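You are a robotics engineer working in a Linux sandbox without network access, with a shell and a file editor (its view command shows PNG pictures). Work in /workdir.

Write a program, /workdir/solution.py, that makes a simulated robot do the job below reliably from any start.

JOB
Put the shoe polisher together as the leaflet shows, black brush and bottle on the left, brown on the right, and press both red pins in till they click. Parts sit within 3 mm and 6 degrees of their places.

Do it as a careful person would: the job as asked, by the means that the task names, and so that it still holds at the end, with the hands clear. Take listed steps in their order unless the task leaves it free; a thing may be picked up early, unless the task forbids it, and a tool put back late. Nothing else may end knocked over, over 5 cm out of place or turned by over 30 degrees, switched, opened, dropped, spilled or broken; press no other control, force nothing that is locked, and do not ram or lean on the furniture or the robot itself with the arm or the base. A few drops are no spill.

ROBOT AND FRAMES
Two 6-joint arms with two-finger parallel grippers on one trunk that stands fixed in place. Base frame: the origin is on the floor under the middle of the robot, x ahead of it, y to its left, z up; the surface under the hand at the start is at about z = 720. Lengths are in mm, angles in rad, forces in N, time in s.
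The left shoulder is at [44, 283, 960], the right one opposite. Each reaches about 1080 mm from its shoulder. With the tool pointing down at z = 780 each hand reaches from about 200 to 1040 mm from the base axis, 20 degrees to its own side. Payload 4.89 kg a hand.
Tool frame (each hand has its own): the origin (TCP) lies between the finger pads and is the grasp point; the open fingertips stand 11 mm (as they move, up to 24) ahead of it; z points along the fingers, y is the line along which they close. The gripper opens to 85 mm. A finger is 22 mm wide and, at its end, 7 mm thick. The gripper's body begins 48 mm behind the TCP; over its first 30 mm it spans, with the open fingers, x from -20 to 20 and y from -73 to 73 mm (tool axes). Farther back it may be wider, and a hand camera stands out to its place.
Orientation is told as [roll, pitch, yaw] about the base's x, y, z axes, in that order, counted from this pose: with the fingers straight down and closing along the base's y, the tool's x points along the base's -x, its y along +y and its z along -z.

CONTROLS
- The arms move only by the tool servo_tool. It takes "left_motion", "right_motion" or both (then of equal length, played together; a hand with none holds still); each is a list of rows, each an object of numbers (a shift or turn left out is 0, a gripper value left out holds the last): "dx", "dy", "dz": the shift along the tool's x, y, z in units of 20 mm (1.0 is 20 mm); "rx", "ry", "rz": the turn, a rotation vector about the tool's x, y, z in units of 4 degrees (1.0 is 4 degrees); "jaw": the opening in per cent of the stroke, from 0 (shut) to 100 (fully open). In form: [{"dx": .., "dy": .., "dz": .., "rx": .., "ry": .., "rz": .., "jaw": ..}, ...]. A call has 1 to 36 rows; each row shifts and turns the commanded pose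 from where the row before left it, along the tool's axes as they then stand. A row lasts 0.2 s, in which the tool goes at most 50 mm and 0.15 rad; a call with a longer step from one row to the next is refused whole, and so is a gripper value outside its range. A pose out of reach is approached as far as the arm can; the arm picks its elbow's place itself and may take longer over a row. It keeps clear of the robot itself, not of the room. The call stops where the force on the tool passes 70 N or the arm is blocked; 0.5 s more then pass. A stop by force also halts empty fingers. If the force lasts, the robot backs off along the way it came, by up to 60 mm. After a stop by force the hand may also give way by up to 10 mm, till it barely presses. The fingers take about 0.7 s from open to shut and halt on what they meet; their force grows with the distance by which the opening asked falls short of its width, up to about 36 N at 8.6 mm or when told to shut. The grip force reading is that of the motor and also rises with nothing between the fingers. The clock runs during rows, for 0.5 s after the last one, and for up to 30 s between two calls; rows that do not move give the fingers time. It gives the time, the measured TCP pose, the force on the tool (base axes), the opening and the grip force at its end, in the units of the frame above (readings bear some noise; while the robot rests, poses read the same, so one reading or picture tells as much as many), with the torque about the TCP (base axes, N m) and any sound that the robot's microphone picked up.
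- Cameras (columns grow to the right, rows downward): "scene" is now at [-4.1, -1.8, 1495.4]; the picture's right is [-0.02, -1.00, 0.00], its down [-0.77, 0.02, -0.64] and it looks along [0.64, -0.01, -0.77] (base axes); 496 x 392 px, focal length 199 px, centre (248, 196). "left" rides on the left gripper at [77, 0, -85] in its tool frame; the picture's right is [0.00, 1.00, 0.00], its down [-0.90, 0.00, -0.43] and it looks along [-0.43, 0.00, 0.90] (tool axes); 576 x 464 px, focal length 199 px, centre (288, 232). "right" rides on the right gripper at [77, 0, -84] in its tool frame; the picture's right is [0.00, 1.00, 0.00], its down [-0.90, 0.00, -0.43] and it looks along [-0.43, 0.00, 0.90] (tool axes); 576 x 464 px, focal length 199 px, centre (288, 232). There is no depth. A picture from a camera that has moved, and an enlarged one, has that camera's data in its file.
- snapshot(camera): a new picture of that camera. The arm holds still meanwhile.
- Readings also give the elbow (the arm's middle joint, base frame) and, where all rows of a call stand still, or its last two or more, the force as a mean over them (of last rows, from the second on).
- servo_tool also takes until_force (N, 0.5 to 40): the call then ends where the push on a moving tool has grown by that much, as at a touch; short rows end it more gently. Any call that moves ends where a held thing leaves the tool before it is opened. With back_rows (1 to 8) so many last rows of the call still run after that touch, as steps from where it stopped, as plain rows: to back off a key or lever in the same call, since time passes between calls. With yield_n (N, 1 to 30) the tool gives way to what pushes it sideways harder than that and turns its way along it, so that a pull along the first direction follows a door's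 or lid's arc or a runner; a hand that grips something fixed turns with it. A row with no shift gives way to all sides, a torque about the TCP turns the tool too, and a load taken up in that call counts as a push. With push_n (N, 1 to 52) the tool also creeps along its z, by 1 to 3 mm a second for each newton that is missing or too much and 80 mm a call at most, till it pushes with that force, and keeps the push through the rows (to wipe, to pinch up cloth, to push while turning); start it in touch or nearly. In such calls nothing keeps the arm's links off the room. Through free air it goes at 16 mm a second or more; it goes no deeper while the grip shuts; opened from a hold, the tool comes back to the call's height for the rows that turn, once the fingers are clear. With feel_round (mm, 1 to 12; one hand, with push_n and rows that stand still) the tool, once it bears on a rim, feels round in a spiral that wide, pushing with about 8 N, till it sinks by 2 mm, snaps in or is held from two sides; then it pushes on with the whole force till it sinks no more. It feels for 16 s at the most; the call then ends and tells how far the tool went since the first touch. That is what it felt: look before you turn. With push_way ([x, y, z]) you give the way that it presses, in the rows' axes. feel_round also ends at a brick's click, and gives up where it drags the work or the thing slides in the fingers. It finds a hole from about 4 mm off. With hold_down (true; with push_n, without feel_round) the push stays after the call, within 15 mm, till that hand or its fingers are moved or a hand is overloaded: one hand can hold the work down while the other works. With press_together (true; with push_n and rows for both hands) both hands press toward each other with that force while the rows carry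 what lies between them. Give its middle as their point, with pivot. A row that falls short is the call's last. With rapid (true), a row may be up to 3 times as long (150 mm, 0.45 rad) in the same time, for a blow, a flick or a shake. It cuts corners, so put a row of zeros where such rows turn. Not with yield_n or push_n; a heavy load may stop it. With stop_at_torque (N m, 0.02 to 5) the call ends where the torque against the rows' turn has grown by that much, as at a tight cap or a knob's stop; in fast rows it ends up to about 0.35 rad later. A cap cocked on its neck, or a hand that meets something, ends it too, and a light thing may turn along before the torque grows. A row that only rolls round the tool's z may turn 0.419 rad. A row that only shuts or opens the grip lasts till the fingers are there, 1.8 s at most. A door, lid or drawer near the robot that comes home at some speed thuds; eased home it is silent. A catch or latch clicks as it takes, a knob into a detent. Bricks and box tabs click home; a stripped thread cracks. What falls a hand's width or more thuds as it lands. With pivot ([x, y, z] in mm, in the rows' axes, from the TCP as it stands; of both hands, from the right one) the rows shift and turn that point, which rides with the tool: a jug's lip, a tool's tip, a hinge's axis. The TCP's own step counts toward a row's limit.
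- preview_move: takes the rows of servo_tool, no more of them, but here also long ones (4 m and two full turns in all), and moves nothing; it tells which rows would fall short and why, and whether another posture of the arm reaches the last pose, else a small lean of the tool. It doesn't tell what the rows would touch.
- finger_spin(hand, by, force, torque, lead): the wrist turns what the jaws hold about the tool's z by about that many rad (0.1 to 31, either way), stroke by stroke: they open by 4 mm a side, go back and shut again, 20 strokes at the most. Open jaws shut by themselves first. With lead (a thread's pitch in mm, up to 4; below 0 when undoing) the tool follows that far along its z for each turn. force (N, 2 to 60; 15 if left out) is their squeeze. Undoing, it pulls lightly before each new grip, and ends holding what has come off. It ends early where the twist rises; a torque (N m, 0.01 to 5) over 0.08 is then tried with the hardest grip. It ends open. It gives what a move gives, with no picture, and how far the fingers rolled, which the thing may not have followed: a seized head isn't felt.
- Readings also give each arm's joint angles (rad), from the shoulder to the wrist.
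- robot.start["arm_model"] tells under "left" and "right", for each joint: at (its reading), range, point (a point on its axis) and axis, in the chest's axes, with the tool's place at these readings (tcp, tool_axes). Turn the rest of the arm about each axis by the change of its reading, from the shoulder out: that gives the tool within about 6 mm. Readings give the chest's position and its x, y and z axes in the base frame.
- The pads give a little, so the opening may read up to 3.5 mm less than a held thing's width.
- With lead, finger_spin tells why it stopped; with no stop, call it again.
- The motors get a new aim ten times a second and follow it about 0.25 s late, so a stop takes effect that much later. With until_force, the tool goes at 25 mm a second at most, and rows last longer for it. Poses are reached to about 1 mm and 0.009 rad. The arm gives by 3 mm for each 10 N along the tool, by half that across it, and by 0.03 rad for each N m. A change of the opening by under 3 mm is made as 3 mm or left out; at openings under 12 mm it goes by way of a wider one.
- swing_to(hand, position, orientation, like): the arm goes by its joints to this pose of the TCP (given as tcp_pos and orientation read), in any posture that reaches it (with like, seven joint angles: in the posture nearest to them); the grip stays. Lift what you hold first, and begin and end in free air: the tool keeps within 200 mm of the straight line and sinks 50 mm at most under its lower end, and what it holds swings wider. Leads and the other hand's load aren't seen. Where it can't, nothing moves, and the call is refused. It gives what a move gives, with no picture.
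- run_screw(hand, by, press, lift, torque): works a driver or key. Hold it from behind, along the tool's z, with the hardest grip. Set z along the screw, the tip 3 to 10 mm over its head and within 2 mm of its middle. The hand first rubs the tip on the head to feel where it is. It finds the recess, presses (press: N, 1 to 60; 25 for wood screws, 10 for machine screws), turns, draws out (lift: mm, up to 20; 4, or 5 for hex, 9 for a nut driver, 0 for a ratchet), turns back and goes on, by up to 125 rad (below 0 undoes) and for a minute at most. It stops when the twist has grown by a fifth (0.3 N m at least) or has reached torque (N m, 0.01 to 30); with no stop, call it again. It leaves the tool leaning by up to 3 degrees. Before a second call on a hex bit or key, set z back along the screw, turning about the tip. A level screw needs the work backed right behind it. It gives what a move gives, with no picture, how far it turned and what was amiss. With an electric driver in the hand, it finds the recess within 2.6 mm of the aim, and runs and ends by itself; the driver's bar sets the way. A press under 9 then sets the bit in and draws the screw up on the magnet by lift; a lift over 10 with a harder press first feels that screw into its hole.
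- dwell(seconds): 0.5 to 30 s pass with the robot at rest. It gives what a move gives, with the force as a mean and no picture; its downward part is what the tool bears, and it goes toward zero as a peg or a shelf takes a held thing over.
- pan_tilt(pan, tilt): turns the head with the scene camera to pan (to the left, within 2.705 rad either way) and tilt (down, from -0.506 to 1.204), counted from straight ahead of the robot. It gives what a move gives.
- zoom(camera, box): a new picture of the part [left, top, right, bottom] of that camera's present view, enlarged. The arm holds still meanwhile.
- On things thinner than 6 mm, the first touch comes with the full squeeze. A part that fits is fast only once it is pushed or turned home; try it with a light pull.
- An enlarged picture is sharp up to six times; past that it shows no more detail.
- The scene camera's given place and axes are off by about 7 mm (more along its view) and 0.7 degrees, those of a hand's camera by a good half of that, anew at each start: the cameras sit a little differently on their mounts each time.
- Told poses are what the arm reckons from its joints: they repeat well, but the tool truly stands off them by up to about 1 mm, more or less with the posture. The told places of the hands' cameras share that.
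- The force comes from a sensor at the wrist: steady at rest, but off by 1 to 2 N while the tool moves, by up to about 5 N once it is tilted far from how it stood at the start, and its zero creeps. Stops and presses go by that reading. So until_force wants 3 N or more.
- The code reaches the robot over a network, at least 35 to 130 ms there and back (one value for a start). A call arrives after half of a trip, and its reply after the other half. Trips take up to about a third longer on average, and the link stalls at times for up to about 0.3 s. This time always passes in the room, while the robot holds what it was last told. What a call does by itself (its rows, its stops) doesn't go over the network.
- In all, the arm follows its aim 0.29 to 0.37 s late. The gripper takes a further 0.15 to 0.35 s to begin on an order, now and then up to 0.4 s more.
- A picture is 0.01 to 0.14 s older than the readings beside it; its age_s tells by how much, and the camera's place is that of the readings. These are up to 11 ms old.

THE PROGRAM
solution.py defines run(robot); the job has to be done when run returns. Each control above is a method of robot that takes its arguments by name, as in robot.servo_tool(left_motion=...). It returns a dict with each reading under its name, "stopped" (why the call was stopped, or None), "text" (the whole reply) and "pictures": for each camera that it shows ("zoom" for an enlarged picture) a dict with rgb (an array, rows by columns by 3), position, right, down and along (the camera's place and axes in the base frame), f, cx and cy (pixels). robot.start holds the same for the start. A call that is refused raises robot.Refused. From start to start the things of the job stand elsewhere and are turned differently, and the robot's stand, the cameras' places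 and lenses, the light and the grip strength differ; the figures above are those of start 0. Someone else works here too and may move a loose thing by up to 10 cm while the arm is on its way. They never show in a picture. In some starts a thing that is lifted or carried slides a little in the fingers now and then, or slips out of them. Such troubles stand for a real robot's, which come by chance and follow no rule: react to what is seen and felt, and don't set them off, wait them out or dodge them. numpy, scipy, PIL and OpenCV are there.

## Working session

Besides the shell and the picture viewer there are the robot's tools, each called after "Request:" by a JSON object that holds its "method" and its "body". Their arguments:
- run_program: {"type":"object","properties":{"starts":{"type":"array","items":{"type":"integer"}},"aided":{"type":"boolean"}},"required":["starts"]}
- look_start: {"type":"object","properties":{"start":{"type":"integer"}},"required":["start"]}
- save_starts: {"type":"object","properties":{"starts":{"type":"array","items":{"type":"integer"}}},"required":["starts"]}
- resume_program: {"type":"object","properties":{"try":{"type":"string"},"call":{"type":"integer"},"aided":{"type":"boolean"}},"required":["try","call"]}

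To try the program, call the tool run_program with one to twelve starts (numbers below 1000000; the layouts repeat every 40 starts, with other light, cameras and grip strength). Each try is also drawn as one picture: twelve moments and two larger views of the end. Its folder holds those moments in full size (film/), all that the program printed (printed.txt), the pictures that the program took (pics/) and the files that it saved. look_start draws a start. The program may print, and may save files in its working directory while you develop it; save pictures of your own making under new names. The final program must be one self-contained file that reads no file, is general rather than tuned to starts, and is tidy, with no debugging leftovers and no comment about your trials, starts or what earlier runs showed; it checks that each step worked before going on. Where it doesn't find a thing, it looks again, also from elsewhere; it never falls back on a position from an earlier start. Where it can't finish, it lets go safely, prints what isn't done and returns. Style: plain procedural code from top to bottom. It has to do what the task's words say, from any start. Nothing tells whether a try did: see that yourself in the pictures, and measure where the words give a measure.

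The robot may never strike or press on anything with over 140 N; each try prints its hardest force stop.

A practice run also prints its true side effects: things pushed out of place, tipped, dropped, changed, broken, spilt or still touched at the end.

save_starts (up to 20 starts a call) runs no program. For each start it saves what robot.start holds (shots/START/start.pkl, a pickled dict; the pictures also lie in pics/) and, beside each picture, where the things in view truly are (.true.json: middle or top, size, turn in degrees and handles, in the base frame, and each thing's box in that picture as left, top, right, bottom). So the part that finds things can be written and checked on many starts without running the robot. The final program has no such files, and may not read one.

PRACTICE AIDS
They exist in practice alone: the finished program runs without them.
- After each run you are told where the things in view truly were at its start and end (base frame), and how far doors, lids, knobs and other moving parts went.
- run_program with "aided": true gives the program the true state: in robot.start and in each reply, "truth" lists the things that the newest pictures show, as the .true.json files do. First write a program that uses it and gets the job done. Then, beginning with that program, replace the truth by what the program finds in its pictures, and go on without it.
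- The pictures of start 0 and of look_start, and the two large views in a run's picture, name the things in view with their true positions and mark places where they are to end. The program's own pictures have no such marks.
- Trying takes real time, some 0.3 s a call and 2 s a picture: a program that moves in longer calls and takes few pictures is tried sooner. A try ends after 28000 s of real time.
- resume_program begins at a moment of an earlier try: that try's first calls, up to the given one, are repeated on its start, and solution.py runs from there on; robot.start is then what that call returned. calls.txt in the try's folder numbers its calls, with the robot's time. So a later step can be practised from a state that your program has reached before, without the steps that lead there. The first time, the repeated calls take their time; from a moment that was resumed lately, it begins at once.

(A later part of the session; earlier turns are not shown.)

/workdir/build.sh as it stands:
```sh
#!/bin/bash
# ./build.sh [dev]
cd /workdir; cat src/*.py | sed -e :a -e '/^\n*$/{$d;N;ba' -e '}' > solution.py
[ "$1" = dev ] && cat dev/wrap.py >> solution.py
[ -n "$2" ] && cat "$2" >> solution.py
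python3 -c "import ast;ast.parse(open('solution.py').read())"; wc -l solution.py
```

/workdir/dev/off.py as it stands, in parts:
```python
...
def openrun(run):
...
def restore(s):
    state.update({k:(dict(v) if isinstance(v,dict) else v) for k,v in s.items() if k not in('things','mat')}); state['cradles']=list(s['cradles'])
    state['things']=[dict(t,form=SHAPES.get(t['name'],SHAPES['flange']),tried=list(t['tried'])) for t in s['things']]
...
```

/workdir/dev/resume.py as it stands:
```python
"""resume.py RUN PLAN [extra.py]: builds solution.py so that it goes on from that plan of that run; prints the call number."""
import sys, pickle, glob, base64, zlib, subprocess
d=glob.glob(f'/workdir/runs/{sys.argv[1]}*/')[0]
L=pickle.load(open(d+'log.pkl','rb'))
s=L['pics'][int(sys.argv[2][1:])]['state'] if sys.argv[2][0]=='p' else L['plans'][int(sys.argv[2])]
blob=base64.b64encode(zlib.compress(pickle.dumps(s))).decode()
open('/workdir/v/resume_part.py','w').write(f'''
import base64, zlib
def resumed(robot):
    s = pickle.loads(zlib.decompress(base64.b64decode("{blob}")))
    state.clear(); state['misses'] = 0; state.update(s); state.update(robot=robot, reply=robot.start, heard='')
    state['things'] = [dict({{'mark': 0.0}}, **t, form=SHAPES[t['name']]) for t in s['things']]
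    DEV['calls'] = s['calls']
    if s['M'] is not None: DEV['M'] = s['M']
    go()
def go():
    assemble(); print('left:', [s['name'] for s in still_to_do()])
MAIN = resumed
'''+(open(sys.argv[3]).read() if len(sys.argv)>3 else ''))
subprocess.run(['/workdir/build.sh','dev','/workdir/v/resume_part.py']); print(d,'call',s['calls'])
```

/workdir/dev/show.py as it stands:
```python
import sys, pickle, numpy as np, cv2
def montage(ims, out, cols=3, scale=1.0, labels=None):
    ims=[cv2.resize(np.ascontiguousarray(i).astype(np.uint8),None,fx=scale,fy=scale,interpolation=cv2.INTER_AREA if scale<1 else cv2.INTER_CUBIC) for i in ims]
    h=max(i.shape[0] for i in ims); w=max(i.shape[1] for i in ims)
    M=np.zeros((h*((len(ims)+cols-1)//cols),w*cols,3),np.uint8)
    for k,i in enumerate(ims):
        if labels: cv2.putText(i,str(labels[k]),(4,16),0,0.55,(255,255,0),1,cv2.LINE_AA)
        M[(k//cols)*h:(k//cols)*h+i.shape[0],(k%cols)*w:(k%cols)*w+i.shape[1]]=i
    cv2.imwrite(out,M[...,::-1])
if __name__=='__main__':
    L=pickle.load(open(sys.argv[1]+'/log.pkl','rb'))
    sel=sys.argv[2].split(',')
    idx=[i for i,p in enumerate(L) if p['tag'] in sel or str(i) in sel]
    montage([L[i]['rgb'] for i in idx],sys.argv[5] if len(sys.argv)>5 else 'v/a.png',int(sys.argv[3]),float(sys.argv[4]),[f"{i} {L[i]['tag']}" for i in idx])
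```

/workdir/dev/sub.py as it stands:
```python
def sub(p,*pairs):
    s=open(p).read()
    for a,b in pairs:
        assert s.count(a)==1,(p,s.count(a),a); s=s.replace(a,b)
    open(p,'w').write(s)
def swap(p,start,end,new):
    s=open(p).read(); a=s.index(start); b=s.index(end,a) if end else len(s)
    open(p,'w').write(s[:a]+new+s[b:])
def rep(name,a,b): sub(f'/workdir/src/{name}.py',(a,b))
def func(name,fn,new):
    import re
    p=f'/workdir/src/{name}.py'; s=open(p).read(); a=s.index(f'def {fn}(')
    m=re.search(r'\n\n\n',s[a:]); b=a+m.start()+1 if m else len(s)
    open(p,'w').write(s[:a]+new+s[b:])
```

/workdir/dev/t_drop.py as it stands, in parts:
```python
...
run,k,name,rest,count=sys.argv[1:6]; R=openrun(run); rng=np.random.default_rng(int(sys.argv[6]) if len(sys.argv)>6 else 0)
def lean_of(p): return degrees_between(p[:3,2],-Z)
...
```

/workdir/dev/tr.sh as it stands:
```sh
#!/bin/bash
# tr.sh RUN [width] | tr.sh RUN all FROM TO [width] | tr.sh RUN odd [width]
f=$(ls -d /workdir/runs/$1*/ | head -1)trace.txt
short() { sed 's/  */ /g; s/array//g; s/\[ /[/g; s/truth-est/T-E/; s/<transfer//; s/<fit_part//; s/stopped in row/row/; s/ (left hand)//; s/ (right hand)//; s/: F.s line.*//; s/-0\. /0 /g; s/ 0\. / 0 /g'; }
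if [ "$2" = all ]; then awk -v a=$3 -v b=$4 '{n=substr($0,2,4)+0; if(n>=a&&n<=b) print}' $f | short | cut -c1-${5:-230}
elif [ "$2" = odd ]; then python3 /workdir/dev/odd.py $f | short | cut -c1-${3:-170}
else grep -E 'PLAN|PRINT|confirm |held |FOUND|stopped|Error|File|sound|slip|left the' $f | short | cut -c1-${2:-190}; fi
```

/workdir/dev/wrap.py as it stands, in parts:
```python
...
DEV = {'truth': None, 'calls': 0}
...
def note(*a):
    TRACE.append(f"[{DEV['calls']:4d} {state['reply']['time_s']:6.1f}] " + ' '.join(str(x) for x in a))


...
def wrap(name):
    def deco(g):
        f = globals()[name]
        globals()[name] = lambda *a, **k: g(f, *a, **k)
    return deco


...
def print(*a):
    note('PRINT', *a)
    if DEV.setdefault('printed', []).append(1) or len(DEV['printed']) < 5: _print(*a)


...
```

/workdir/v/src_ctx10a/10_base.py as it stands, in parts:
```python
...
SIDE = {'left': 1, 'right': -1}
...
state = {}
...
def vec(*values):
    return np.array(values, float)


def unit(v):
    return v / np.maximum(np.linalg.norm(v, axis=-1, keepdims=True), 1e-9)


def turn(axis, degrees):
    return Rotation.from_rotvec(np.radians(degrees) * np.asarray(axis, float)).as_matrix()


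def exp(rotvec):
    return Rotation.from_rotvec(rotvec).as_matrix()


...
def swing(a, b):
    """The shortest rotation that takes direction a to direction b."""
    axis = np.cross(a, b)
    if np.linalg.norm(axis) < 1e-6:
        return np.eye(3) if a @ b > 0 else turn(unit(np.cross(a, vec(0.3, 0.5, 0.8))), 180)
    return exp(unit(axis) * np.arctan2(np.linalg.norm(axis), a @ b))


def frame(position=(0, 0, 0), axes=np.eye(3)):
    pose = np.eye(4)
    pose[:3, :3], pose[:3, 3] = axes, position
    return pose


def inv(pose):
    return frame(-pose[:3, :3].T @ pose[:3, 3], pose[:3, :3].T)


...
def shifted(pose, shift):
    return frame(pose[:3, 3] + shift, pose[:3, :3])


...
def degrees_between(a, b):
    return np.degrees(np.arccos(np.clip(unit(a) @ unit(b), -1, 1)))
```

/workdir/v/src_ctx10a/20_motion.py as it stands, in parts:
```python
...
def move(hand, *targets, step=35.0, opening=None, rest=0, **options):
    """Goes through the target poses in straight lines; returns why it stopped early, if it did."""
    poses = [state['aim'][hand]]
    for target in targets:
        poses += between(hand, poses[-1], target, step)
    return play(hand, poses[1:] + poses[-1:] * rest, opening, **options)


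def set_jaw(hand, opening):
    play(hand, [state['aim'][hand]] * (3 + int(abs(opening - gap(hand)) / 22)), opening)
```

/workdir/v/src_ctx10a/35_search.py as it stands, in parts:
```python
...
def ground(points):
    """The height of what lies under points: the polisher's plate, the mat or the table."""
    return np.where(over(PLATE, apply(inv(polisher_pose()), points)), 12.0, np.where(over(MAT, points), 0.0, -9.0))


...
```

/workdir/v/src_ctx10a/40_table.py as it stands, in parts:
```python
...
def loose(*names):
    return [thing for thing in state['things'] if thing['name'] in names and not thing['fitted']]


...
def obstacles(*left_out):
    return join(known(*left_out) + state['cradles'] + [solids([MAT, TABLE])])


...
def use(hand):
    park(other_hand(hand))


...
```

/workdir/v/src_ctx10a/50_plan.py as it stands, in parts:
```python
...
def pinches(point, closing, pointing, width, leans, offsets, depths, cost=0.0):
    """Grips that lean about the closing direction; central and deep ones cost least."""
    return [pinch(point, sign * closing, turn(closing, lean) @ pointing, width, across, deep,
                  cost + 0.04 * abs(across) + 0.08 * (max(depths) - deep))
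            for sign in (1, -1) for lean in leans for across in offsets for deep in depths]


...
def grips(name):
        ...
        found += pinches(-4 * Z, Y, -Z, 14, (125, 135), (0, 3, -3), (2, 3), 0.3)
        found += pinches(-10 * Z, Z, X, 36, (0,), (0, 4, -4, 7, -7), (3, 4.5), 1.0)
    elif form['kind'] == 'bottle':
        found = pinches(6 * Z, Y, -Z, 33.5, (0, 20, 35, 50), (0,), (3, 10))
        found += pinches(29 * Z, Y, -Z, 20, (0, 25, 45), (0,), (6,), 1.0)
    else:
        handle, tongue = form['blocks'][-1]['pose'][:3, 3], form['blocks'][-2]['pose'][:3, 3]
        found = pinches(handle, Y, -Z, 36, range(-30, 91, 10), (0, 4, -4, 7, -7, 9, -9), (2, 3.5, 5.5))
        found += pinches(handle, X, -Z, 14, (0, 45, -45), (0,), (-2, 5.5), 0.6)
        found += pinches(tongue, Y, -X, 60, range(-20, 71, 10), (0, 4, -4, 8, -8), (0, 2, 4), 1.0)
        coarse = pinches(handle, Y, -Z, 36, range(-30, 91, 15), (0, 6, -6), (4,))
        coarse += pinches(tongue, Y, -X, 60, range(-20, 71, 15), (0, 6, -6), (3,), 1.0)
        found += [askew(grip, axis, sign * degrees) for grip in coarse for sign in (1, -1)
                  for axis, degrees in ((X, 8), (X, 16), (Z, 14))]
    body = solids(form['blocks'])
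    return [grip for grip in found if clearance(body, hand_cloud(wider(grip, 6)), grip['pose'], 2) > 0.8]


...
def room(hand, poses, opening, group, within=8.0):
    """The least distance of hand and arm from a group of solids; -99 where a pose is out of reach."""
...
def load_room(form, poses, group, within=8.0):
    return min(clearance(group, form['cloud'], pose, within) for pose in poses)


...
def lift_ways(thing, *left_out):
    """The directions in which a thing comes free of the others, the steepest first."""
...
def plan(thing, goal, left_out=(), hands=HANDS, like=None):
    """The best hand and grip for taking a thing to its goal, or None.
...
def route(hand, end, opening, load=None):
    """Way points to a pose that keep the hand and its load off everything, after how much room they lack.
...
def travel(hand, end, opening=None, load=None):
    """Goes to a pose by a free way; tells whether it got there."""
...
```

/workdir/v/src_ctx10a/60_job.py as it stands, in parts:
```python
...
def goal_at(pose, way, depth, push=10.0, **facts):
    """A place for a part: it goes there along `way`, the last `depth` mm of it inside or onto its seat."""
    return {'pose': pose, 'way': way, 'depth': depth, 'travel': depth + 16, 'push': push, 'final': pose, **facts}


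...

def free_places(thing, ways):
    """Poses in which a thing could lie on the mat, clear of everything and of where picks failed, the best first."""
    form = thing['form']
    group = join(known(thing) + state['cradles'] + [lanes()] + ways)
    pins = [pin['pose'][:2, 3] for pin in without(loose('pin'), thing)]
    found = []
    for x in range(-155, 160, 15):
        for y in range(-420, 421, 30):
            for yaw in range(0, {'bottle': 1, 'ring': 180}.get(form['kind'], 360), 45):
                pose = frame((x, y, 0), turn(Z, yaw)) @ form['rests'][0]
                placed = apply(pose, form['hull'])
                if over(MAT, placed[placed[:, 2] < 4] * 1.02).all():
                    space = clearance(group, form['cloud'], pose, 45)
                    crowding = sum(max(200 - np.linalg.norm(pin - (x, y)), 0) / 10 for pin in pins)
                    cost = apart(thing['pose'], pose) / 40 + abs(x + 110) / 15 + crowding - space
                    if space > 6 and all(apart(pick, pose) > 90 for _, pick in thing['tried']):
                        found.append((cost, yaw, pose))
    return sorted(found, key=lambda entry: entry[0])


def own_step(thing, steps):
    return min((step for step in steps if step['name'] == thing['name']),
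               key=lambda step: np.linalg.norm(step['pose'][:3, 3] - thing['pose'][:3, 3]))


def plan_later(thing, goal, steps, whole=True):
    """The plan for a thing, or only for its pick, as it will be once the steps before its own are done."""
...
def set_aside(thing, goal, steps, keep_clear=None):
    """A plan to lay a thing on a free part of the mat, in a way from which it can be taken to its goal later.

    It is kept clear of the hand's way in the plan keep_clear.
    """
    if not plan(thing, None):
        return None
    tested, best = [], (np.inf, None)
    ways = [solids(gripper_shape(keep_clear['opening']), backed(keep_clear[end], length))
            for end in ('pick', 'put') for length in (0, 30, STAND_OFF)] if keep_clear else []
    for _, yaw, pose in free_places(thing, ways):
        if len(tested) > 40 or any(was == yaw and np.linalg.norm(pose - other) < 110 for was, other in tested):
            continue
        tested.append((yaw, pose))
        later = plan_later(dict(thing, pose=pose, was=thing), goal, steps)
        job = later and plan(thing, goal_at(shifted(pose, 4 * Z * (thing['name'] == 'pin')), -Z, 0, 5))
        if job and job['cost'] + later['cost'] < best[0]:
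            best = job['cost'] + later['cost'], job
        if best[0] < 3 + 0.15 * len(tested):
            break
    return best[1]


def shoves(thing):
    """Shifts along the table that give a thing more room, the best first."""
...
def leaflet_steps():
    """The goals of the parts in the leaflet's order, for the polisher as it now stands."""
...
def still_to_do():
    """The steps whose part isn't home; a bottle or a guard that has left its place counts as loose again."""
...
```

```bash
cd /workdir && cat src/40_table.py
```

```text
# ---------------------------------------------------------------- what is on the table

# In the order of search: what is found is masked out of the pictures for the smaller things after it.
KIT = {'leaflet': 2, 'guard': 2, 'buff': 2, 'black brush': 1, 'brown brush': 1, 'black bottle': 1,
       'brown bottle': 1, 'bowl': 1, 'nail brush': 1, 'spacer': 2, 'pin': 2, 'flange': 4, 'post': 2, 'stand': 2}
PARTS = [name for name in KIT if SHAPES[name]['kind'] != 'fixture']
WORK_AREA = vec(-225, -580), vec(260, 560)
MAT_AREA = vec(-180, -440), vec(165, 440)
SIDE_AREAS = [(vec(-225, -700), vec(260, -480)), (vec(-225, 480), vec(260, 700))]
BACK_AREA = vec(230, -560), vec(450, 400)
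AREAS = {'leaflet': [BACK_AREA], 'guard': [WORK_AREA], 'pin': [WORK_AREA], 'bowl': SIDE_AREAS,
         'nail brush': SIDE_AREAS, 'post': [MAT_AREA], 'stand': [MAT_AREA]}

# Where a hand's camera looks from (for the left hand): its place, the tool's yaw, and its lean about x and y.
OUTLOOKS = (((0, 440, 330), -90, -15, 0), ((-30, 300, 350), 0, 0, 0), ((-240, 170, 270), 0, 0, -18),
            ((50, 110, 310), 0, 0, -20), ((-20, 70, 280), 90, 15, 0), ((20, 150, 260), -150, 0, 0))


def new_thing(name, pose):
    """Notes a thing. 'fitted' will be the number of its step, 'mark' how well the head's camera last saw it."""
    thing = {'name': name, 'form': SHAPES[name], 'pose': pose, 'fitted': 0, 'mark': 0.0, 'tried': []}
    state['things'].append(thing)
    if not any(np.linalg.norm(group['centre'][0, :2] - pose[:2, 3]) < 15 for group in state['cradles']):
        state['cradles'] += cradle(thing['form'], pose)
    return thing


def forget(thing):
    state['things'] = without(state['things'], thing)
    state['lost at'] = thing['pose'][:3, 3] * (1, 1, 0)


def loose(*names):
    return [thing for thing in state['things'] if thing['name'] in names and not thing['fitted']]


def known(*left_out):
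    """The solids of all things but those named."""
    return [solids(thing['form']['blocks'], thing['pose']) for thing in without(state['things'], *left_out)]


def obstacles(*left_out):
    return join(known(*left_out) + state['cradles'] + [solids([MAT, TABLE])])


def look(camera, point=None, radius=0.0, scale=1.0):
    """A picture enlarged round a point, or of all that lies ahead of the fingers."""
    lens = state['lens'][camera]
    size = lens['limit'] + 1
    middle, half = size * (0.5, 0.38), size * 0.38
    if point is not None:
        eye = viewpoint(lens) if camera == 'scene' else tool(camera) @ state['seat'][camera] @ state['mount'][camera]
        seen = apply(inv(eye), point)
        depth = max(seen[2], 30)
        half = size * np.clip(radius * lens['f'] * np.linalg.norm(seen) / depth ** 2 / size[1], 1 / 12, 0.499)
        middle = project(lens, seen)
    middle = np.clip(middle, half, size - half)
    reply = state['robot'].zoom(camera=camera, box=[float(edge) for edge in (*(middle - half), *(middle + half))])
    picture = next(iter(reply['pictures'].values()))
    if point is None or camera == 'scene':
        learn_mat(camera, picture)
    view = develop(camera, picture, scale)
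    view['screens'] = [solids(gripper_shape(gap(hand)), tool(hand)) if hand == camera else arm_solids(hand)
                       for hand in HANDS]
    return view


def rebase(camera, change):
    """Moves the job's frame as one camera's arm reckons it."""
    state['base'][camera] = state['base'][camera] @ change
    if camera in HANDS:
        state['aim'][camera] = inv(change) @ state['aim'][camera]


def park(hand):
    spot = inv(state['base'][hand]) @ frame((400, SIDE[hand] * 600, 1100), DOWN)
    if np.linalg.norm(state['aim'][hand] - spot) > 10:
        travel(hand, spot)


def use(hand):
    park(other_hand(hand))


def first_views():
    """One view after the other of the whole table: from the head, turned several ways, and then from high hands."""
    for pan, tilt in ((0.0, 0.85), (0.3, 0.8), (-0.3, 0.8), (0.0, 0.95)):
        state['robot'].pan_tilt(pan=pan, tilt=tilt)
        state['lens']['scene'] = optics('scene', state['robot'].snapshot(camera='scene')['pictures']['scene'])
        yield look('scene', np.zeros(3), 480)
    for hand in HANDS:
        yield from tour(hand, [((-150, 80, 470), 0, 0, -10)])


def find_polisher():
    """Finds the polisher and makes its frame the frame of the job."""
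    for hand in HANDS:
        park(hand)
    for view in first_views():
        for pose, _ in seek(SHAPES['polisher'], [view], [], (-330, -400), (330, 400)):
            for camera in state['base']:
                rebase(camera, levelled(pose))
            new_thing('polisher', np.eye(4))
            return True
    return False


def mask_own_hand(hand, views):
    """Notes anew where the open hand is in its own views, once the job's frame has moved."""
    for view in views:
        pose = inv(state['base'][hand]) @ view['told'] @ inv(state['seat'][hand])
        view['screens'] = [solids(gripper_shape(85), pose)]


def calibrate(hand, views, height_doubt):
    """Fits the polisher's place and the seat of a hand's camera to views from several sides."""
    for span, reaches in ((35, (3,)), (8, (2.5, 2)), (0, (1.5, 1, 0.7, 0.5))):
        pose, support, seat = fit(SHAPES['polisher'], np.eye(4), views, (20, 20, height_doubt, 0.3, 0.3, 3), span=span,
                                  reaches=reaches, mount_doubt=(4, 4, 4, 0.6, 0.6, 0.6))
        rebase(hand, pose)
        mask_own_hand(hand, views)
        state['mount'][hand] = state['mount'][hand] @ seat
    return support > 0.5


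def feel_height(hand):
    """Corrects the polisher's height, which pictures tell least well, by a light touch on its top."""
    touch, error = frame((-36, 0, WELL[2] + fingertip(0) - PAD_GIVE), DOWN), np.inf
    if travel(hand, shifted(touch, 25 * Z), opening=0) and move(hand, shifted(touch, -14 * Z), step=2.5, until_force=5):
        play(hand, [state['aim'][hand]] * 4, push_n=4)
        error = tool(hand)[2, 3] - touch[2, 3]
    move(hand, shifted(state['aim'][hand], 70 * Z))
    if abs(error) < 10:
        rebase(hand, frame(error * Z))
    return abs(error) < 10


def head_views():
    """Enlarged views of the whole table from the head, with both arms out of the way."""
    for hand in HANDS:
        park(hand)
    return [look('scene', vec(0, across, 20), 200) for across in (0, 330, -350)]


def calibrate_head(views):
    state['base']['scene'] = state['base']['left'].copy()
    mat_edge = block(MAT['pose'][:3, 3] * (1, 1, 0), MAT['half'] * (1, 1, 0))
    landmarks = shape(SHAPES['polisher']['blocks'] + [mat_edge], 14)
    for span, reaches in ((35, (5,)), (0, (5, 3, 2, 1.5))):
        seat = fit(landmarks, np.eye(4), views, np.zeros(6), span=span, reaches=reaches,
                   mount_doubt=(7, 7, 10, 0.8, 0.8, 0.8))[2]
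        state['mount']['scene'] = state['mount']['scene'] @ seat


def tour(hand, outlooks, close_ups=None):
    """Takes a wide view from each outlook, and close-ups of the polisher if a list for them is given."""
    use(hand)
    side, views = SIDE[hand], []
    for place, yaw, roll, pitch in outlooks:
        axes = turn(X, side * roll) @ turn(Y, pitch) @ turn(Z, side * yaw) @ DOWN
        pose = frame(vec(*place) * (1, side, 1) - axes @ state['seat'][hand][:3, 3], axes)
        if posture(hand, pose) and travel(hand, pose, opening=85):
            views.append(look(hand))
            if close_ups is not None:
                close_ups.append(look(hand, apply(polisher_pose(), (0, side * 60, 70)), 115))
    return views


def missing(name):
    return KIT[name] - sum(thing['name'] == name for thing in state['things'])


def add_missing(names, views, refuted=()):
    """Searches the views for those of the named things that aren't all known; returns the new ones."""
    behind_mat, found = [solids([block((270, 0, 8), (100, 600, 8))])], []
    for name in names:
        for low, high in AREAS.get(name, [MAT_AREA, WORK_AREA]):
            others = known() + [solids(thing['form']['blocks'], thing['pose']) for thing in refuted]
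            others += behind_mat * (name == 'stand')
            for pose, _ in seek(SHAPES[name], views, others, low, high, missing(name)) if missing(name) else ():
                in_cradle = state['cradles'] and distance(join(state['cradles']), pose[None, :3, 3])[0] < 15
                if name in PARTS or not in_cradle:
                    found.append(new_thing(name, pose))
    return found


def calibration_tour(hand):
    """Calibrates a hand's camera, if need be on a second round; returns the wide views, or none if it failed."""
    close_ups = []
    for outlooks in (OUTLOOKS, [(vec(*place) + (-40, -30, 30), *rest) for place, *rest in OUTLOOKS]):
        views = tour(hand, outlooks, close_ups)
        if calibrate(hand, close_ups, 8):
            if feel_height(hand):
                calibrate(hand, close_ups, 0.05)
            mask_own_hand(hand, views)
            return views
    return []


def survey():
    """Calibrates the cameras on the polisher and finds the kit."""
    views = []
    for hand in HANDS:
        more = calibration_tour(hand)
        if not more:
            return False
        views += more
    from_head = head_views() + [look('scene', vec(250, -80, 60), 480)]
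    calibrate_head(from_head)
    add_missing(KIT, views + from_head)
    for thing in list(state['things']):
        if thing['name'] in ('post', 'stand') and missing(thing['name']):
            new_thing(thing['name'], shifted(thing['pose'], -2 * thing['pose'][1, 3] * Y))
    return True


def close_look(hand, thing):
    """An enlarged view of a thing; a coarse one of a brush, in which the bristles merge into one outline."""
    scale = 0.25 if 'brush' in thing['name'] else 1.0
    return look(hand, thing['pose'][:3, 3], 1.25 * thing['form']['size'] + 18, scale)


def eyes_of(views):
    return [viewpoint(view)[:3, 3] for view in views]


def go_to_see(hand, points, eyes, left_out=(), reach=250, face=0 * Z):
    """Takes a hand to where its camera sees most of the points, from another side than the given eyes.

    It would rather not look edge-on at a surface with the normal `face`.
    """
    spot, now, arm = points.mean(0), tool(hand), arm_solids(other_hand(hand))
    screens, around = join(known(*left_out) + [arm]), join([obstacles(), arm])
    choices = []
    for farther, bearing, dip in product((0, 100), range(0, 360, 30), (12, 25, 42, 65)):
        sight, axes = turn(Z, bearing) @ turn(Y, dip) @ X, turn(Z, bearing) @ turn(Y, dip - 60) @ DOWN
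        eye = spot - (reach + farther) * sight
        pose = frame(eye - axes @ state['seat'][hand][:3, 3], axes)
        if posture(hand, pose):
            angles = [degrees_between(sight, other - spot) for other in eyes]
            gain = min([60] + angles + [180 - angle for angle in angles]) / 100 + 0.6 * min(abs(face @ sight), 0.7)
            effort = np.linalg.norm(pose[:3, 3] - now[:3, 3]) / 4000 + np.linalg.norm(axes - now[:3, :3]) / 30
            loss = hidden(screens, points, eye).mean() + farther / 800 + 0.1 * (dip < 20)
            choices.append((loss - gain + effort, pose))
    for _, pose in sorted(choices, key=lambda choice: choice[0]):
        if room(hand, [pose], 85, around, 45) > 40 and route(hand, pose, 85)[0] > -3:
            return travel(hand, pose, opening=85)
    return False


def peek(hand, thing, eyes, face=0 * Z):
    """One more close view of a thing, as a list; a pin's thin shank counts as much as its head."""
    points = apply(thing['pose'], thing['form']['few edges'][:, 0])
    if thing['name'] == 'pin':
        points = np.vstack([points, apply(thing['pose'], np.linspace(-12 * Z, -34 * Z, len(points)))])
    if thing['form']['kind'] == 'ring' and not thing['fitted']:
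        face = thing['pose'][:3, 2]
    return [close_look(hand, thing)] if go_to_see(hand, points, eyes, [thing], face=face) else []


def nearer_hand(point):
    return 'left' if apply(state['base']['left'], point)[1] > 0 else 'right'


def look_round(spot):
    """Wide views of a spot on the table from three sides."""
    hand, views = nearer_hand(spot), []
    use(hand)
    points = np.array([spot + (x, y, 20) for x in range(-90, 91, 30) for y in range(-90, 91, 30)])
    for _ in range(3):
        if go_to_see(hand, points, eyes_of(views), reach=300):
            views.append(look(hand, spot, 190))
    return views


def search(level):
    """Looks for the missing parts: round the place where one was lost, or else all over the table.

    What it finds has to stand a close look.
    """
    if level == 0 and 'lost at' in state:
        views = look_round(state['lost at'])
    else:
        offset = np.random.default_rng(int(state['reply']['time_s'])).uniform(-45, 45, 3) * (1, 1, 0)
        views = [view for hand in HANDS
                 for view in tour(hand, [(offset + place, *rest) for place, *rest in OUTLOOKS[:5]])]
    views, refuted = views + head_views(), []
    for _ in range(3):
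        false = [thing for thing in add_missing(PARTS, views, refuted) if not still_there(thing, 0.35)]
        if not false:
            break
        state['things'] = without(state['things'], *false)
        refuted += false


def confirm(thing, views, least=FAIR):
    """Updates a thing's pose from close views; tells whether it is there."""
    if not views:
        return False
    form, others = thing['form'], known(thing)
    pose, mark = settle(form, thing['pose'], views, others, (3, 3, 3, 5, 5, 5))
    if mark < SURE + 0.1 * (form['kind'] == 'guard'):
        rivals = [settle(form, thing['pose'], views, others, (5, 5, 4, 6, 6, 6), span, wide=wide)
                  for span, wide in ((10, False), (0, True))]
        if not thing['fitted']:
            spot = thing['pose'][:2, 3]
            rivals += seek(form, views, others, spot - 0.6 * form['size'], spot + 0.6 * form['size'])
        pose, mark = best_fit([(pose, mark)] + rivals, form['lead'] * (mark > least))
    if mark > least and cradle(form, pose) and degrees_between(pose[:3, 2], pose[:3, 2] * (1, 1, 0)) < 7:
        level = swing(pose[:3, 2], unit(pose[:3, 2] * (1, 1, 0))) @ pose[:3, :3]
        pose = frame((*pose[:2, 3], ground(pose[:3, 3]) + 0.97 * form['radius']), level)
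        pose = settle(form, pose, views, others, (3, 3, 0.15, 1, 1, 4), basis=frame(axes=level.T))[0]
    if mark > least:
        thing.update(pose=pose, mark=0.0)
        doubles = [other for other in loose(thing['name']) if close(other['pose'], pose, 6, np.inf)]
        state['things'] = without(state['things'], *without(doubles, thing))
    return mark > least


def still_there(thing, least=FAIR):
    """Measures a thing anew from two or three sides; tells whether it is there."""
    hand = nearer_hand(thing['pose'][:3, 3])
    use(hand)
    views = peek(hand, thing, [])
    views += peek(hand, thing, eyes_of(views))
    return confirm(thing, views, least) or confirm(thing, views + peek(hand, thing, eyes_of(views)), least)


def look_again(thing):
    if not still_there(thing):
        forget(thing)


def polisher_seen(view):
    """Where a view from the head shows the polisher."""
    form, place, others = SHAPES['polisher'], polisher_pose(), known()[1:]
    fits = [settle(form, place, [view], others, (3, 3, 0, 0, 0, 1))]
    fits += [settle(form, place @ frame(axes=turn(Z, yaw)), [view], others, (5, 5, 0, 0, 0, 2), 15)
             for yaw in (-9, -6, -3, 0, 3, 6, 9)]
    if best_fit(fits)[1] < 0.58:
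        fits += seek(form, [view], [], place[:2, 3] - 130, place[:2, 3] + 130)
    return best_fit(fits, 0.03)[0]


def move_polisher(pose):
    """Notes the polisher's new place; all that is fitted goes along."""
    change = levelled(pose) @ inv(polisher_pose())
    for thing in state['things']:
        if thing['fitted'] or thing['name'] == 'polisher':
            thing['pose'] = change @ thing['pose']


def measure_polisher():
    """Measures the polisher's place anew with the cameras of both hands."""
    close_ups = []
    for hand in HANDS:
        tour(hand, OUTLOOKS[1:4], close_ups)
    for span, reaches in ((8, (4, 3)), (0, (2, 1.5, 1, 0.7))):
        move_polisher(fit(SHAPES['polisher'], polisher_pose(), close_ups, (4, 4, 0, 0, 0, 2), known()[1:], span,
                          reaches)[0])


def keep_watch():
    """Checks from the head that all that can move is where it was, and looks again at what is not."""
    views, changed = head_views(), []
    seen = polisher_seen(views[0])
    if not close(seen, polisher_pose(), 2, 0.015):
        move_polisher(seen)
        measure_polisher()
    for thing in state['things']:
        if thing['name'] in PARTS and (not thing['fitted'] or thing['form']['kind'] in ('bottle', 'guard')):
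            view = min(views, key=lambda view: np.linalg.norm(
                project(view, apply(inv(viewpoint(view)), thing['pose'][:3, 3])) - view['limit'] / 2))
            mark = settle(thing['form'], thing['pose'], [view], known(thing), np.ones(6))[1]
            changed += [thing] * (mark < 0.75 * thing['mark'] - 0.05)
            thing['mark'] = mark
    for thing in changed:
        look_again(thing)
```

```bash
cd /workdir && cat > v/e.py <<'EOF'
exec(open('/workdir/dev/sub.py').read())
rep('50_plan', """        found += pinches(handle, X, -Z, 14, (0, 45, -45), (0,), (-2, 5.5), 0.6)
""", """        found += pinches(handle, Y, -Z, 36, range(-90, -39, 10), (0, 4, -4, 7, -7, 9, -9), (3.5, 5.5), 1.5)
        found += pinches(handle, X, -Z, 14, (0,), (0,), (-2, 5.5), 0.6)
        for side in (1, -1):
            found += pinches(handle - 10 * side * Y, X, -Z, 14, side * vec(35, 45, 55, 70, 85), (4, -4, 7, -7),
                             (3, 6), 1.5)
""")
rep('60_job', '''def free_places(thing, ways):
    """Poses in which a thing could lie on the mat, clear of everything and of where picks failed, the best first."""
''', '''def free_places(thing, rest, ways):
    """Poses in which a thing could lie on the mat, clear of everything and of where picks failed, the best first."""
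''')
rep('60_job', "pose = frame((x, y, 0), turn(Z, yaw)) @ form['rests'][0]", "pose = frame((x, y, 0), turn(Z, yaw)) @ rest")
rep('60_job', '''    tested, best = [], (np.inf, None)
''', '''    tested, best, rests = [], (np.inf, None), thing['form']['rests']
    as_it_lies = max(rests, key=lambda rest: rest[2, :3] @ thing['pose'][2, :3])
    fallen = thing['name'] == 'guard' and as_it_lies is not rests[1]
''')
rep('60_job', "free_places(thing, ways):", "free_places(thing, as_it_lies if fallen else rests[0], ways):")
EOF
python3 v/e.py && ./build.sh dev && export OMP_NUM_THREADS=1 && (timeout 560 python3 dev/t_drop.py 040_start128 16 guard 2 24 > v/d2.txt 2>&1 & timeout 560 python3 dev/t_drop.py 040_start128 16 guard 3 24 > v/d3.txt 2>&1; wait); cut -c1-220 v/d2.txt v/d3.txt
```

```text
2403 solution.py
1 [188. 265.] z [1. 0. 0.] <[188. 265.]> <[188. 265.]> <[188. 265.]> <[188. 265.]> <[188. 265.]> <[188. 265.]> <[188. 265.]> 1s
13 [136.  51.] z [-0.2  1.   0. ] <[136.  51.]> <[136.  66.]> <[136.  81.]> [gu l9.3/60/60 up[-1.  0.  0.]] OK l2.5/60/30 8s
17 [ 192. -313.] z [ 0.7 -0.8  0. ] <[ 192. -313.]> <[ 192. -313.]> <[ 192. -313.]> <[ 192. -313.]> <[ 192. -313.]> <[ 192. -313.]> <[ 192. -313.]> 1s
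guard rest 2 failed 2 of 24
21 [136.  51.] z [1.  0.2 0. ] <[136.  51.]> <[146.  89.]> <[146. 104.]> <[146. 119.]> <[146. 134.]> <[146. 119.]> <[146. 134.]> 1s
guard rest 3 failed 1 of 24
```

```bash
cd /workdir && cat > v/dbg.py <<'EOF'
exec(open('/workdir/dev/off.py').read())
R=openrun('040_start128')
for rest,p,zdir in ((2,(188,265),(1,0,0)),(2,(192,-313),(.7,-.75,0)),(3,(136,51),(1,.2,0))):
    restore(R['plans'][16]); me=loose('guard')[0]; form=me['form']
    p=vec(*p,0); r=form['rests'][rest]
    pose=frame(p+Z*ground(p),swing(r[:3,2],unit(vec(*zdir))))@r
    me['pose']=pose; me['tried']=[]
    for other in loose('guard')[1:]: other['fitted']=own_step(other,still_to_do())['number']; other['pose']=leaflet_steps()[other['fitted']-1]['final']
    print(rest,p,'lifts',len(lift_ways(me)), [ (t['name'],t['pose'][:3,3].round()) for t in state['things'] if t['name']=='leaflet'])
    j=plan(me,None); print(' pick',j and (j['cost'],degrees_between(j['pick'][:3,2],-Z)))
    print(' ground', ground(p), 'snug', load_room(form,[shifted(pose,2.5*Z)],obstacles(me)), len(shoves(me)))
    if j:
        steps=still_to_do(); goal=own_step(me,steps); n=0
        for _,yaw,pose in free_places(me,r,[])[:400:10]:
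            later=plan_later(dict(me,pose=pose,was=me),goal,steps)
            job=plan(me,goal_at(pose,-Z,0,5))
            print('  ',pose[:2,3].round(),yaw,later and round(later['cost'],1),job and round(job['cost'],1),end=';')
EOF
OMP_NUM_THREADS=1 timeout 500 python3 v/dbg.py
```

```text
2 [188. 265.   0.] lifts 0 [('leaflet', array([330., 131., 128.])), ('leaflet', array([ 342., -345.,  125.]))]
 pick None
 ground -9.0 snug -4.5 0
2 [ 192. -313.    0.] lifts 0 [('leaflet', array([330., 131., 128.])), ('leaflet', array([ 342., -345.,  125.]))]
 pick None
 ground -9.0 snug -4.499999999999979 0
3 [136.  51.   0.] lifts 11 [('leaflet', array([330., 131., 128.])), ('leaflet', array([ 342., -345.,  125.]))]
 pick None
 ground 0.0 snug 2.5 21
```

```bash
cd /workdir && cat > v/e.py <<'EOF'
exec(open('/workdir/dev/sub.py').read())
rep('50_plan', """                             (3, 6), 1.5)
""", """                             (3, 6), 1.5)
            found += pinches(tongue - 20 * side * Y, X, side * Y, 8, (0, 25, -25), (0,), (6,), 1.5)
""")
EOF
python3 v/e.py && ./build.sh dev && sed -i 's/join(known(me)+state\[.cradles.\])/obstacles(me)/' dev/t_drop.py && export OMP_NUM_THREADS=1 && (timeout 560 python3 dev/t_drop.py 040_start128 16 guard 2 60 1 > v/d2.txt 2>&1 & (timeout 280 python3 dev/t_drop.py 040_start128 16 guard 3 40 > v/d3.txt 2>&1;  timeout 280 python3 dev/t_drop.py 040_start128 16 guard 4 40 2 >> v/d3.txt 2>&1); wait); cut -c1-220 v/d2.txt v/d3.txt
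```

```text
2404 solution.py
10 [-25. 139.] z [-1.   0.3  0. ] <[-25. 139.]> <[-21. 124.]> <[-21. 124.]> <[-21. 124.]> <[-21. 124.]> <[-21. 124.]> <[-21. 124.]> 2s
21 [-22. 156.] z [0.6 0.8 0. ] <[-22. 156.]> <[ -9. 134.]> <[ -9. 134.]> <[ -9. 134.]> <[ -9. 134.]> <[ -9. 134.]> <[ -9. 134.]> 3s
40 [ -46. -145.] z [-0.2 -1.   0. ] <[ -46. -145.]> <[ -46. -130.]> <[ -32. -127.]> <[ -17. -127.]> <[ -17. -127.]> <[ -17. -127.]> <[ -17. -127.]> 4s
42 [-28. 157.] z [-0.5  0.9  0. ] <[-28. 157.]> <[-36. 144.]> <[-40. 129.]> <[-25. 133.]> <[-11. 129.]> <[-11. 129.]> <[-11. 129.]> 4s
guard rest 2 failed 4 of 60
15 [136.  51.] z [1.  0.2 0. ] <[136.  51.]> <[146.  89.]> [gu l1.6/0/0 up[0. 1. 0.]] OK r4.0/45/45 3s
guard rest 3 failed 0 of 40
guard rest 4 failed 0 of 40
```

```bash
cd /workdir && export OMP_NUM_THREADS=1 && cat dev/t_plan.py | head -30; ls runs | tail -22; (timeout 400 python3 dev/t_drop.py 040_start128 16 guard 0 40 3 2>&1 | cut -c1-200)
```

```text
"""Plans the whole job on cached worlds."""
exec(open('/workdir/dev/off.py').read())
import os
for s in sys.argv[1:]:
    if os.path.exists(f'/workdir/dev/world{s}.pkl'):
        W,B=pickle.load(open(f'/workdir/dev/world{s}.pkl','rb')); state.update(base=B,things=[],cradles=[])
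        for n,p in W: new_thing(n,p)
    else:
        r,_,k=s.partition(':'); restore(openrun(r)['plans'][int(k or 0)])
    steps=leaflet_steps(); out=[f'{s} x{state["base"]["left"][0,3]:.0f}:']; T=time.time(); t=T
    def carry_out(thing,job):
        global t
        d=f"{job['hand'][0]}{job['cost']:.1f}"+(f"/{lean_of(job['pick']):.0f}/{lean_of(job['put']):.0f}" if job['cost']>1.5 else '')+'a'*(job['grip']['entry'] is not job['grip']['pose'])+(f"({time.time()-t:.0f}s)" if time.time()-t>7 else ''); t=time.time()
        if 'number' in job['goal']:
            if job['cost']>1.5: out.append(f"{thing['name'][:2]}:{d}")
            thing['fitted']=job['goal']['number']; thing['pose']=job['goal']['final']
        else: out.append(f"[{thing['name']} {thing['pose'][:2,3].round()} aside {d} to {job['to'][:2,3]}]"); thing['pose']=job['to']
        return True
    def fake(hand,*T,**k):
        state['aim'][hand]=T[-1]
    move=fake; travel=lambda hand,end,**k: fake(hand,end) or True; use=lambda h:None; tool=lambda h:state['aim'][h]; state.setdefault('aim',{})
    def look_again(t): out.append(f"<{t['name']} {t['pose'][:2,3].round()}>")
    keep_watch=lambda:None; search=lambda l:None
    assemble()
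    print(*out,'MISSING' if any(missing(n) for n in PARTS) else '','LEFT',[st['name'] for st in still_to_do()][:2],f'{time.time()-T:.0f}s',flush=True)
039_start124
039_start126
039_start127
040_start128
040_start129
040_start130
040_start131
040_start132
040_start133
040_start134
040_start135
041_start28
041_start29
041_start30
041_start31
041_start32
041_start33
042_start33
043_start136
043_start137
043_start138
043_start33
guard rest 0 failed 0 of 40
```

```bash
cd /workdir && sed -n 80,200p dev/wrap.py; cat dev/brief.sh
```

```text
@wrap('play')
def _(f, hand, poses, opening=None, **options):
    out = f(hand, poses, opening, **options); r = state['reply']
    extra = [l for l in r['text'].split('\n') if not l.startswith(('stops so far', 'left', 'right', 'chest', 'head', 'time_s', 'The last', 'truth')) and l.strip()]
    note(' ', hand[0], caller(), len(poses), 'rows', '' if opening is None else f'jaw{opening:.0f}', ' '.join(f'{k[:5]}={v}' for k, v in options.items() if k != 'push_way'), 'p', tool(hand)[:3, 3], 'miss', poses and tool(hand)[:3, 3] - poses[-1][:3, 3],
         'F', r[hand + '_contact_force'], 'gap', gap(hand), ' | '.join(extra).replace('the force on the tool changed by as much as was asked; the commanded pose now lies on the row', 'F').replace("'s line, as far as the tool got", '')[:400])
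    return out


@wrap('confirm')
def _(f, thing, views, *a, **k):
    was = thing['pose']; out = f(thing, views, *a, **k)
    mark = 0 if not views else settle(thing['form'], thing['pose'], views, known(thing), (1, 1, 1, 1, 1, 1))[1]
    note('confirm', thing['name'], [v.get('index') for v in views], out, f'mark {mark:.2f}', thing['pose'][:3, 3], 'moved', thing['pose'][:3, 3] - was[:3, 3], 'axis', (thing['pose'][:3, 2] * 100).round(), truth_near(thing))
    return out


@wrap('measure_held')
def _(f, thing, job, *a, **k):
    was = job['held']; out = f(thing, job, *a, **k)
    note('held', thing['name'], 'change', job['held'][:3, 3] - was[:3, 3], np.degrees(log(job['held'][:3, :3] @ was[:3, :3].T)), truth_near(thing, tool(job['hand']) @ job['held']))
    return out


@wrap('keep_watch')
def _(f):
    PLANS.append(snapshot_state()); was = [(t, t['mark']) for t in state['things']]; f(); DEV['t'] = _time.process_time()
    note('watch', len(PLANS) - 1, ' '.join(f"{t['name'][:2]}{t['mark'] * 100:.0f}" for t in state['things'] if t['mark']))


@wrap('look_again')
def _(f, thing):
    note('NOTE look again', thing['name'], thing['pose'][:3, 3], f"{thing['mark']:.2f}", caller()); f(thing)


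for _name in ('forget', 'push_ring', 'lay_down', 'search', 'secure', 'press_pin', 'shove', 'second_opinion'):
    @wrap(_name)
    def _(f, *a, _name=_name):
        if _name in ('search', 'lay_down', 'second_opinion'): note('NOTE', _name, a[0] if _name == 'search' else '')
        out = f(*a)
        if _name in ('forget', 'push_ring', 'shove') or _name in ('secure', 'press_pin') and not out: note('NOTE', _name, out, [x['name'] for x in a if isinstance(x, dict) and 'form' in x], caller())
        return out


@wrap('next_move')
def _(f, *a, **k):
    thing, job = f(*a, **k)
    if not job: note('NOTE no plan', len(PLANS) - 1, a[1][0]['name'])
    return thing, job


@wrap('carry_out')
def _(f, thing, job):
    t = DEV['t']
    note('PLAN', len(PLANS) - 1, f'{_time.process_time() - t:.1f}s', thing and (thing['name'], thing['pose'][:3, 3]),
         job and (job['hand'], f"cost {job['cost']:.1f} lean {lean_of(job['pick']):.0f}/{lean_of(job['put']):.0f} to", job['to'][:3, 3], 'grip', inv(job['grip']['pose'])[:3, 3], job['opening'], job['release'], 'askew' * (job['grip']['entry'] is not job['grip']['pose'])))
    return f(thing, job)


PLANS = []


@wrap('calibrate')
def _(f, hand, *a):
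    out = f(hand, *a); note('NOTE calib', hand, out, state['base'][hand][:3, 3], state['mount'][hand][:3, 3]); return out


@wrap('add_missing')
def _(f, *a, **k):
    t = _time.process_time(); had = list(state['things']); out = f(*a, **k)
    note('FOUND', f'{_time.process_time() - t:.1f}s', 'missing', {n: c - sum(t['name'] == n for t in state['things']) for n, c in KIT.items() if c != sum(t['name'] == n for t in state['things'])})
    DEV['truth'] = LOG[-1]['truth']
    for thing in state['things']:
        if not any(thing is h for h in had): note('     ', thing['name'], thing['pose'][:3, 3], (thing['pose'][:3, 2] * 100).round(), truth_near(thing))
    return out


_print = print
def print(*a):
    note('PRINT', *a)
    if DEV.setdefault('printed', []).append(1) or len(DEV['printed']) < 5: _print(*a)


@wrap('run')
def _(f, robot):
    try:
        globals().get('MAIN', f)(Spy(robot))
    except BaseException:
        TRACE.append(traceback.format_exc()); _print(traceback.format_exc()[-1500:])
    import resource; note('NOTE memory', resource.getrusage(0).ru_maxrss // 1024, 'MB cpu', round(_time.process_time()))
    open('trace.txt', 'w').write('\n'.join(TRACE) + '\n')
    pickle.dump({'pics': LOG, 'plans': PLANS, 'end': snapshot_state()}, open('log.pkl', 'wb'))


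@wrap('measure_polisher')
def _(f):
    d = lambda p: (p[:3, 3].round(2).tolist(), round(float(np.degrees(log(p[:3, :3])[2])), 2))
    was = polisher_pose(); f()
    note('NOTE polisher', d(was), '->', d(polisher_pose()), [(t['centre'], t.get('yaw')) for t in DEV['truth'] or [] if 'polisher' in t['name']], caller())


@wrap('polisher_stands')
def _(f):
    out = f(); note('NOTE polisher stands', out); return out
#!/bin/bash
# brief.sh RUNPREFIX : only the notable lines
for d in /workdir/runs/$1*/; do n=$(basename $d); echo "== $n"; /workdir/dev/tr.sh $n odd 150 | grep -v -e calib -e ' PLAN ' -e memory -e 'held ' -e ' True mark' | head -${2:-14}; done
```

```bash
cd /workdir && cat > v/drop.py <<'EOF'


SEED = 1
RNG = np.random.default_rng(SEED)


@wrap('bring_home')
def _(f, thing, job):
    if thing['name'] == 'guard' and 'number' in job['goal']:
        DEV['d'] = DEV.get('d', 0) + 1
        if DEV['d'] % 3:
            hand = job['hand']
            for _ in range(3000):
                want = RNG.choice([2, 3, 4])
                p = vec(RNG.uniform(-150, 170), SIDE[hand] * RNG.uniform(150, 380), 22)
                pose = frame(p, turn(Z, RNG.uniform(0, 360))) @ thing['form']['rests'][want]
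                pose = frame(pose[:3, 3] + 12 * Z, exp(RNG.normal(size=3) * 0.25) @ pose[:3, :3])
                T = pose @ inv(job['held'])
                if lean_of(T) < 80 and room(hand, [T, shifted(T, 60 * Z)], 60, obstacles(thing)) > 6 and load_room(thing['form'], [pose], obstacles(thing)) > 3 and route(hand, T, 36, (thing, job['held']))[0] > -2:
                    use(hand); travel(hand, T, load=(thing, job['held'])); set_jaw(hand, 80); note('NOTE dropped', want, p)
                    move(hand, shifted(state['aim'][hand], 25 * Z)); set_jaw(hand, 0)
                    return False
    return f(thing, job)
EOF
python3 dev/resume.py 040_start128 16 v/drop.py
```

```text
2439 solution.py
/workdir/runs/040_start128/ call 515
```

Request:
{"method": "resume_program", "body": {"try": "040_start128", "call": 515, "aided": true}}

```text
start 128: the program ran to its end; ended at 1557 s after 280 calls; force stops 0; side effects: none; picture: runs/044_start128/film.png
truly, at the start (base frame, mm): metal flange middle [685.0, 170.0, 747.0], turned 0.0 degrees; black brush wheel middle [795.0, 215.0, 772.0], turned 0.0 degrees; yellow spacer middle [686.0, 271.0, 742.0], turned 180.0 degrees; felt buff middle [795.0, 282.0, 771.0], turned -1.0 degrees; metal flange middle [685.0, 220.0, 747.0], turned 0.0 degrees; green splash guard middle [599.0, 257.0, 736.0], turned 117.0 degrees; black cream bottle middle [520.0, 13.0, 766.0], turned 133.0 degrees; metal flange middle [685.0, -410.0, 747.0], turned 0.0 degrees; brown brush wheel middle [795.0, -455.0, 772.0], turned 0.0 degrees; yellow spacer middle [685.0, -510.0, 742.0], turned -180.0 degrees; felt buff middle [795.0, -522.0, 771.0], turned -1.0 degrees; metal flange middle [685.0, -460.0, 747.0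], turned 0.0 degrees; green splash guard middle [827.0, -371.0, 731.0], turned 85.0 degrees; brown cream bottle middle [559.0, -410.0, 766.0], turned 84.0 degrees; red locking pin middle [550.0, 172.0, 736.0], turned -135.0 degrees; red locking pin middle [599.0, -556.0, 736.0], turned 98.0 degrees
truly, at the end (base frame, mm): metal flange middle [700.0, -42.0, 795.0], turned -180.0 degrees; black brush wheel middle [700.0, -23.0, 795.0], turned -180.0 degrees; yellow spacer middle [700.0, 0.0, 795.0], turned -180.0 degrees; felt buff middle [700.0, 19.0, 795.0], turned -180.0 degrees; metal flange middle [700.0, 34.0, 795.0], turned -180.0 degrees; green splash guard middle [736.0, -4.0, 803.0], turned -90.0 degrees; black cream bottle middle [700.0, -91.0, 844.0], turned 137.0 degrees; metal flange middle [700.0, -198.0, 795.0], turned -180.0 degrees; brown brush wheel middle [700.0, -217.0, 795.0], turned -180.0 degrees; yellow spacer middle [700.0, -240.0, 795.0], turned 0.0 degrees; felt buff middle [700.0, -259.0, 795.0], turned 0.0 degrees; metal flange middle [700.0, -274.0, 795.0], turned -180.0 degrees; green splash guard middle [736.0, -236.0, 803.0], turned -90.0 degrees; brown cream bottle middle [701.0, -148.0, 844.0], turned 87.0 degrees; red locking pin middle [700.0, 47.0, 799.0], turned 134.0 degrees; red locking pin middle [700.0, -286.0, 799.0], turned -44.0 degrees
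The guard slipped out of the fingers.
The guard slipped out of the fingers.
The guard slipped out of the fingers.
The guard slipped out of the fingers.
```

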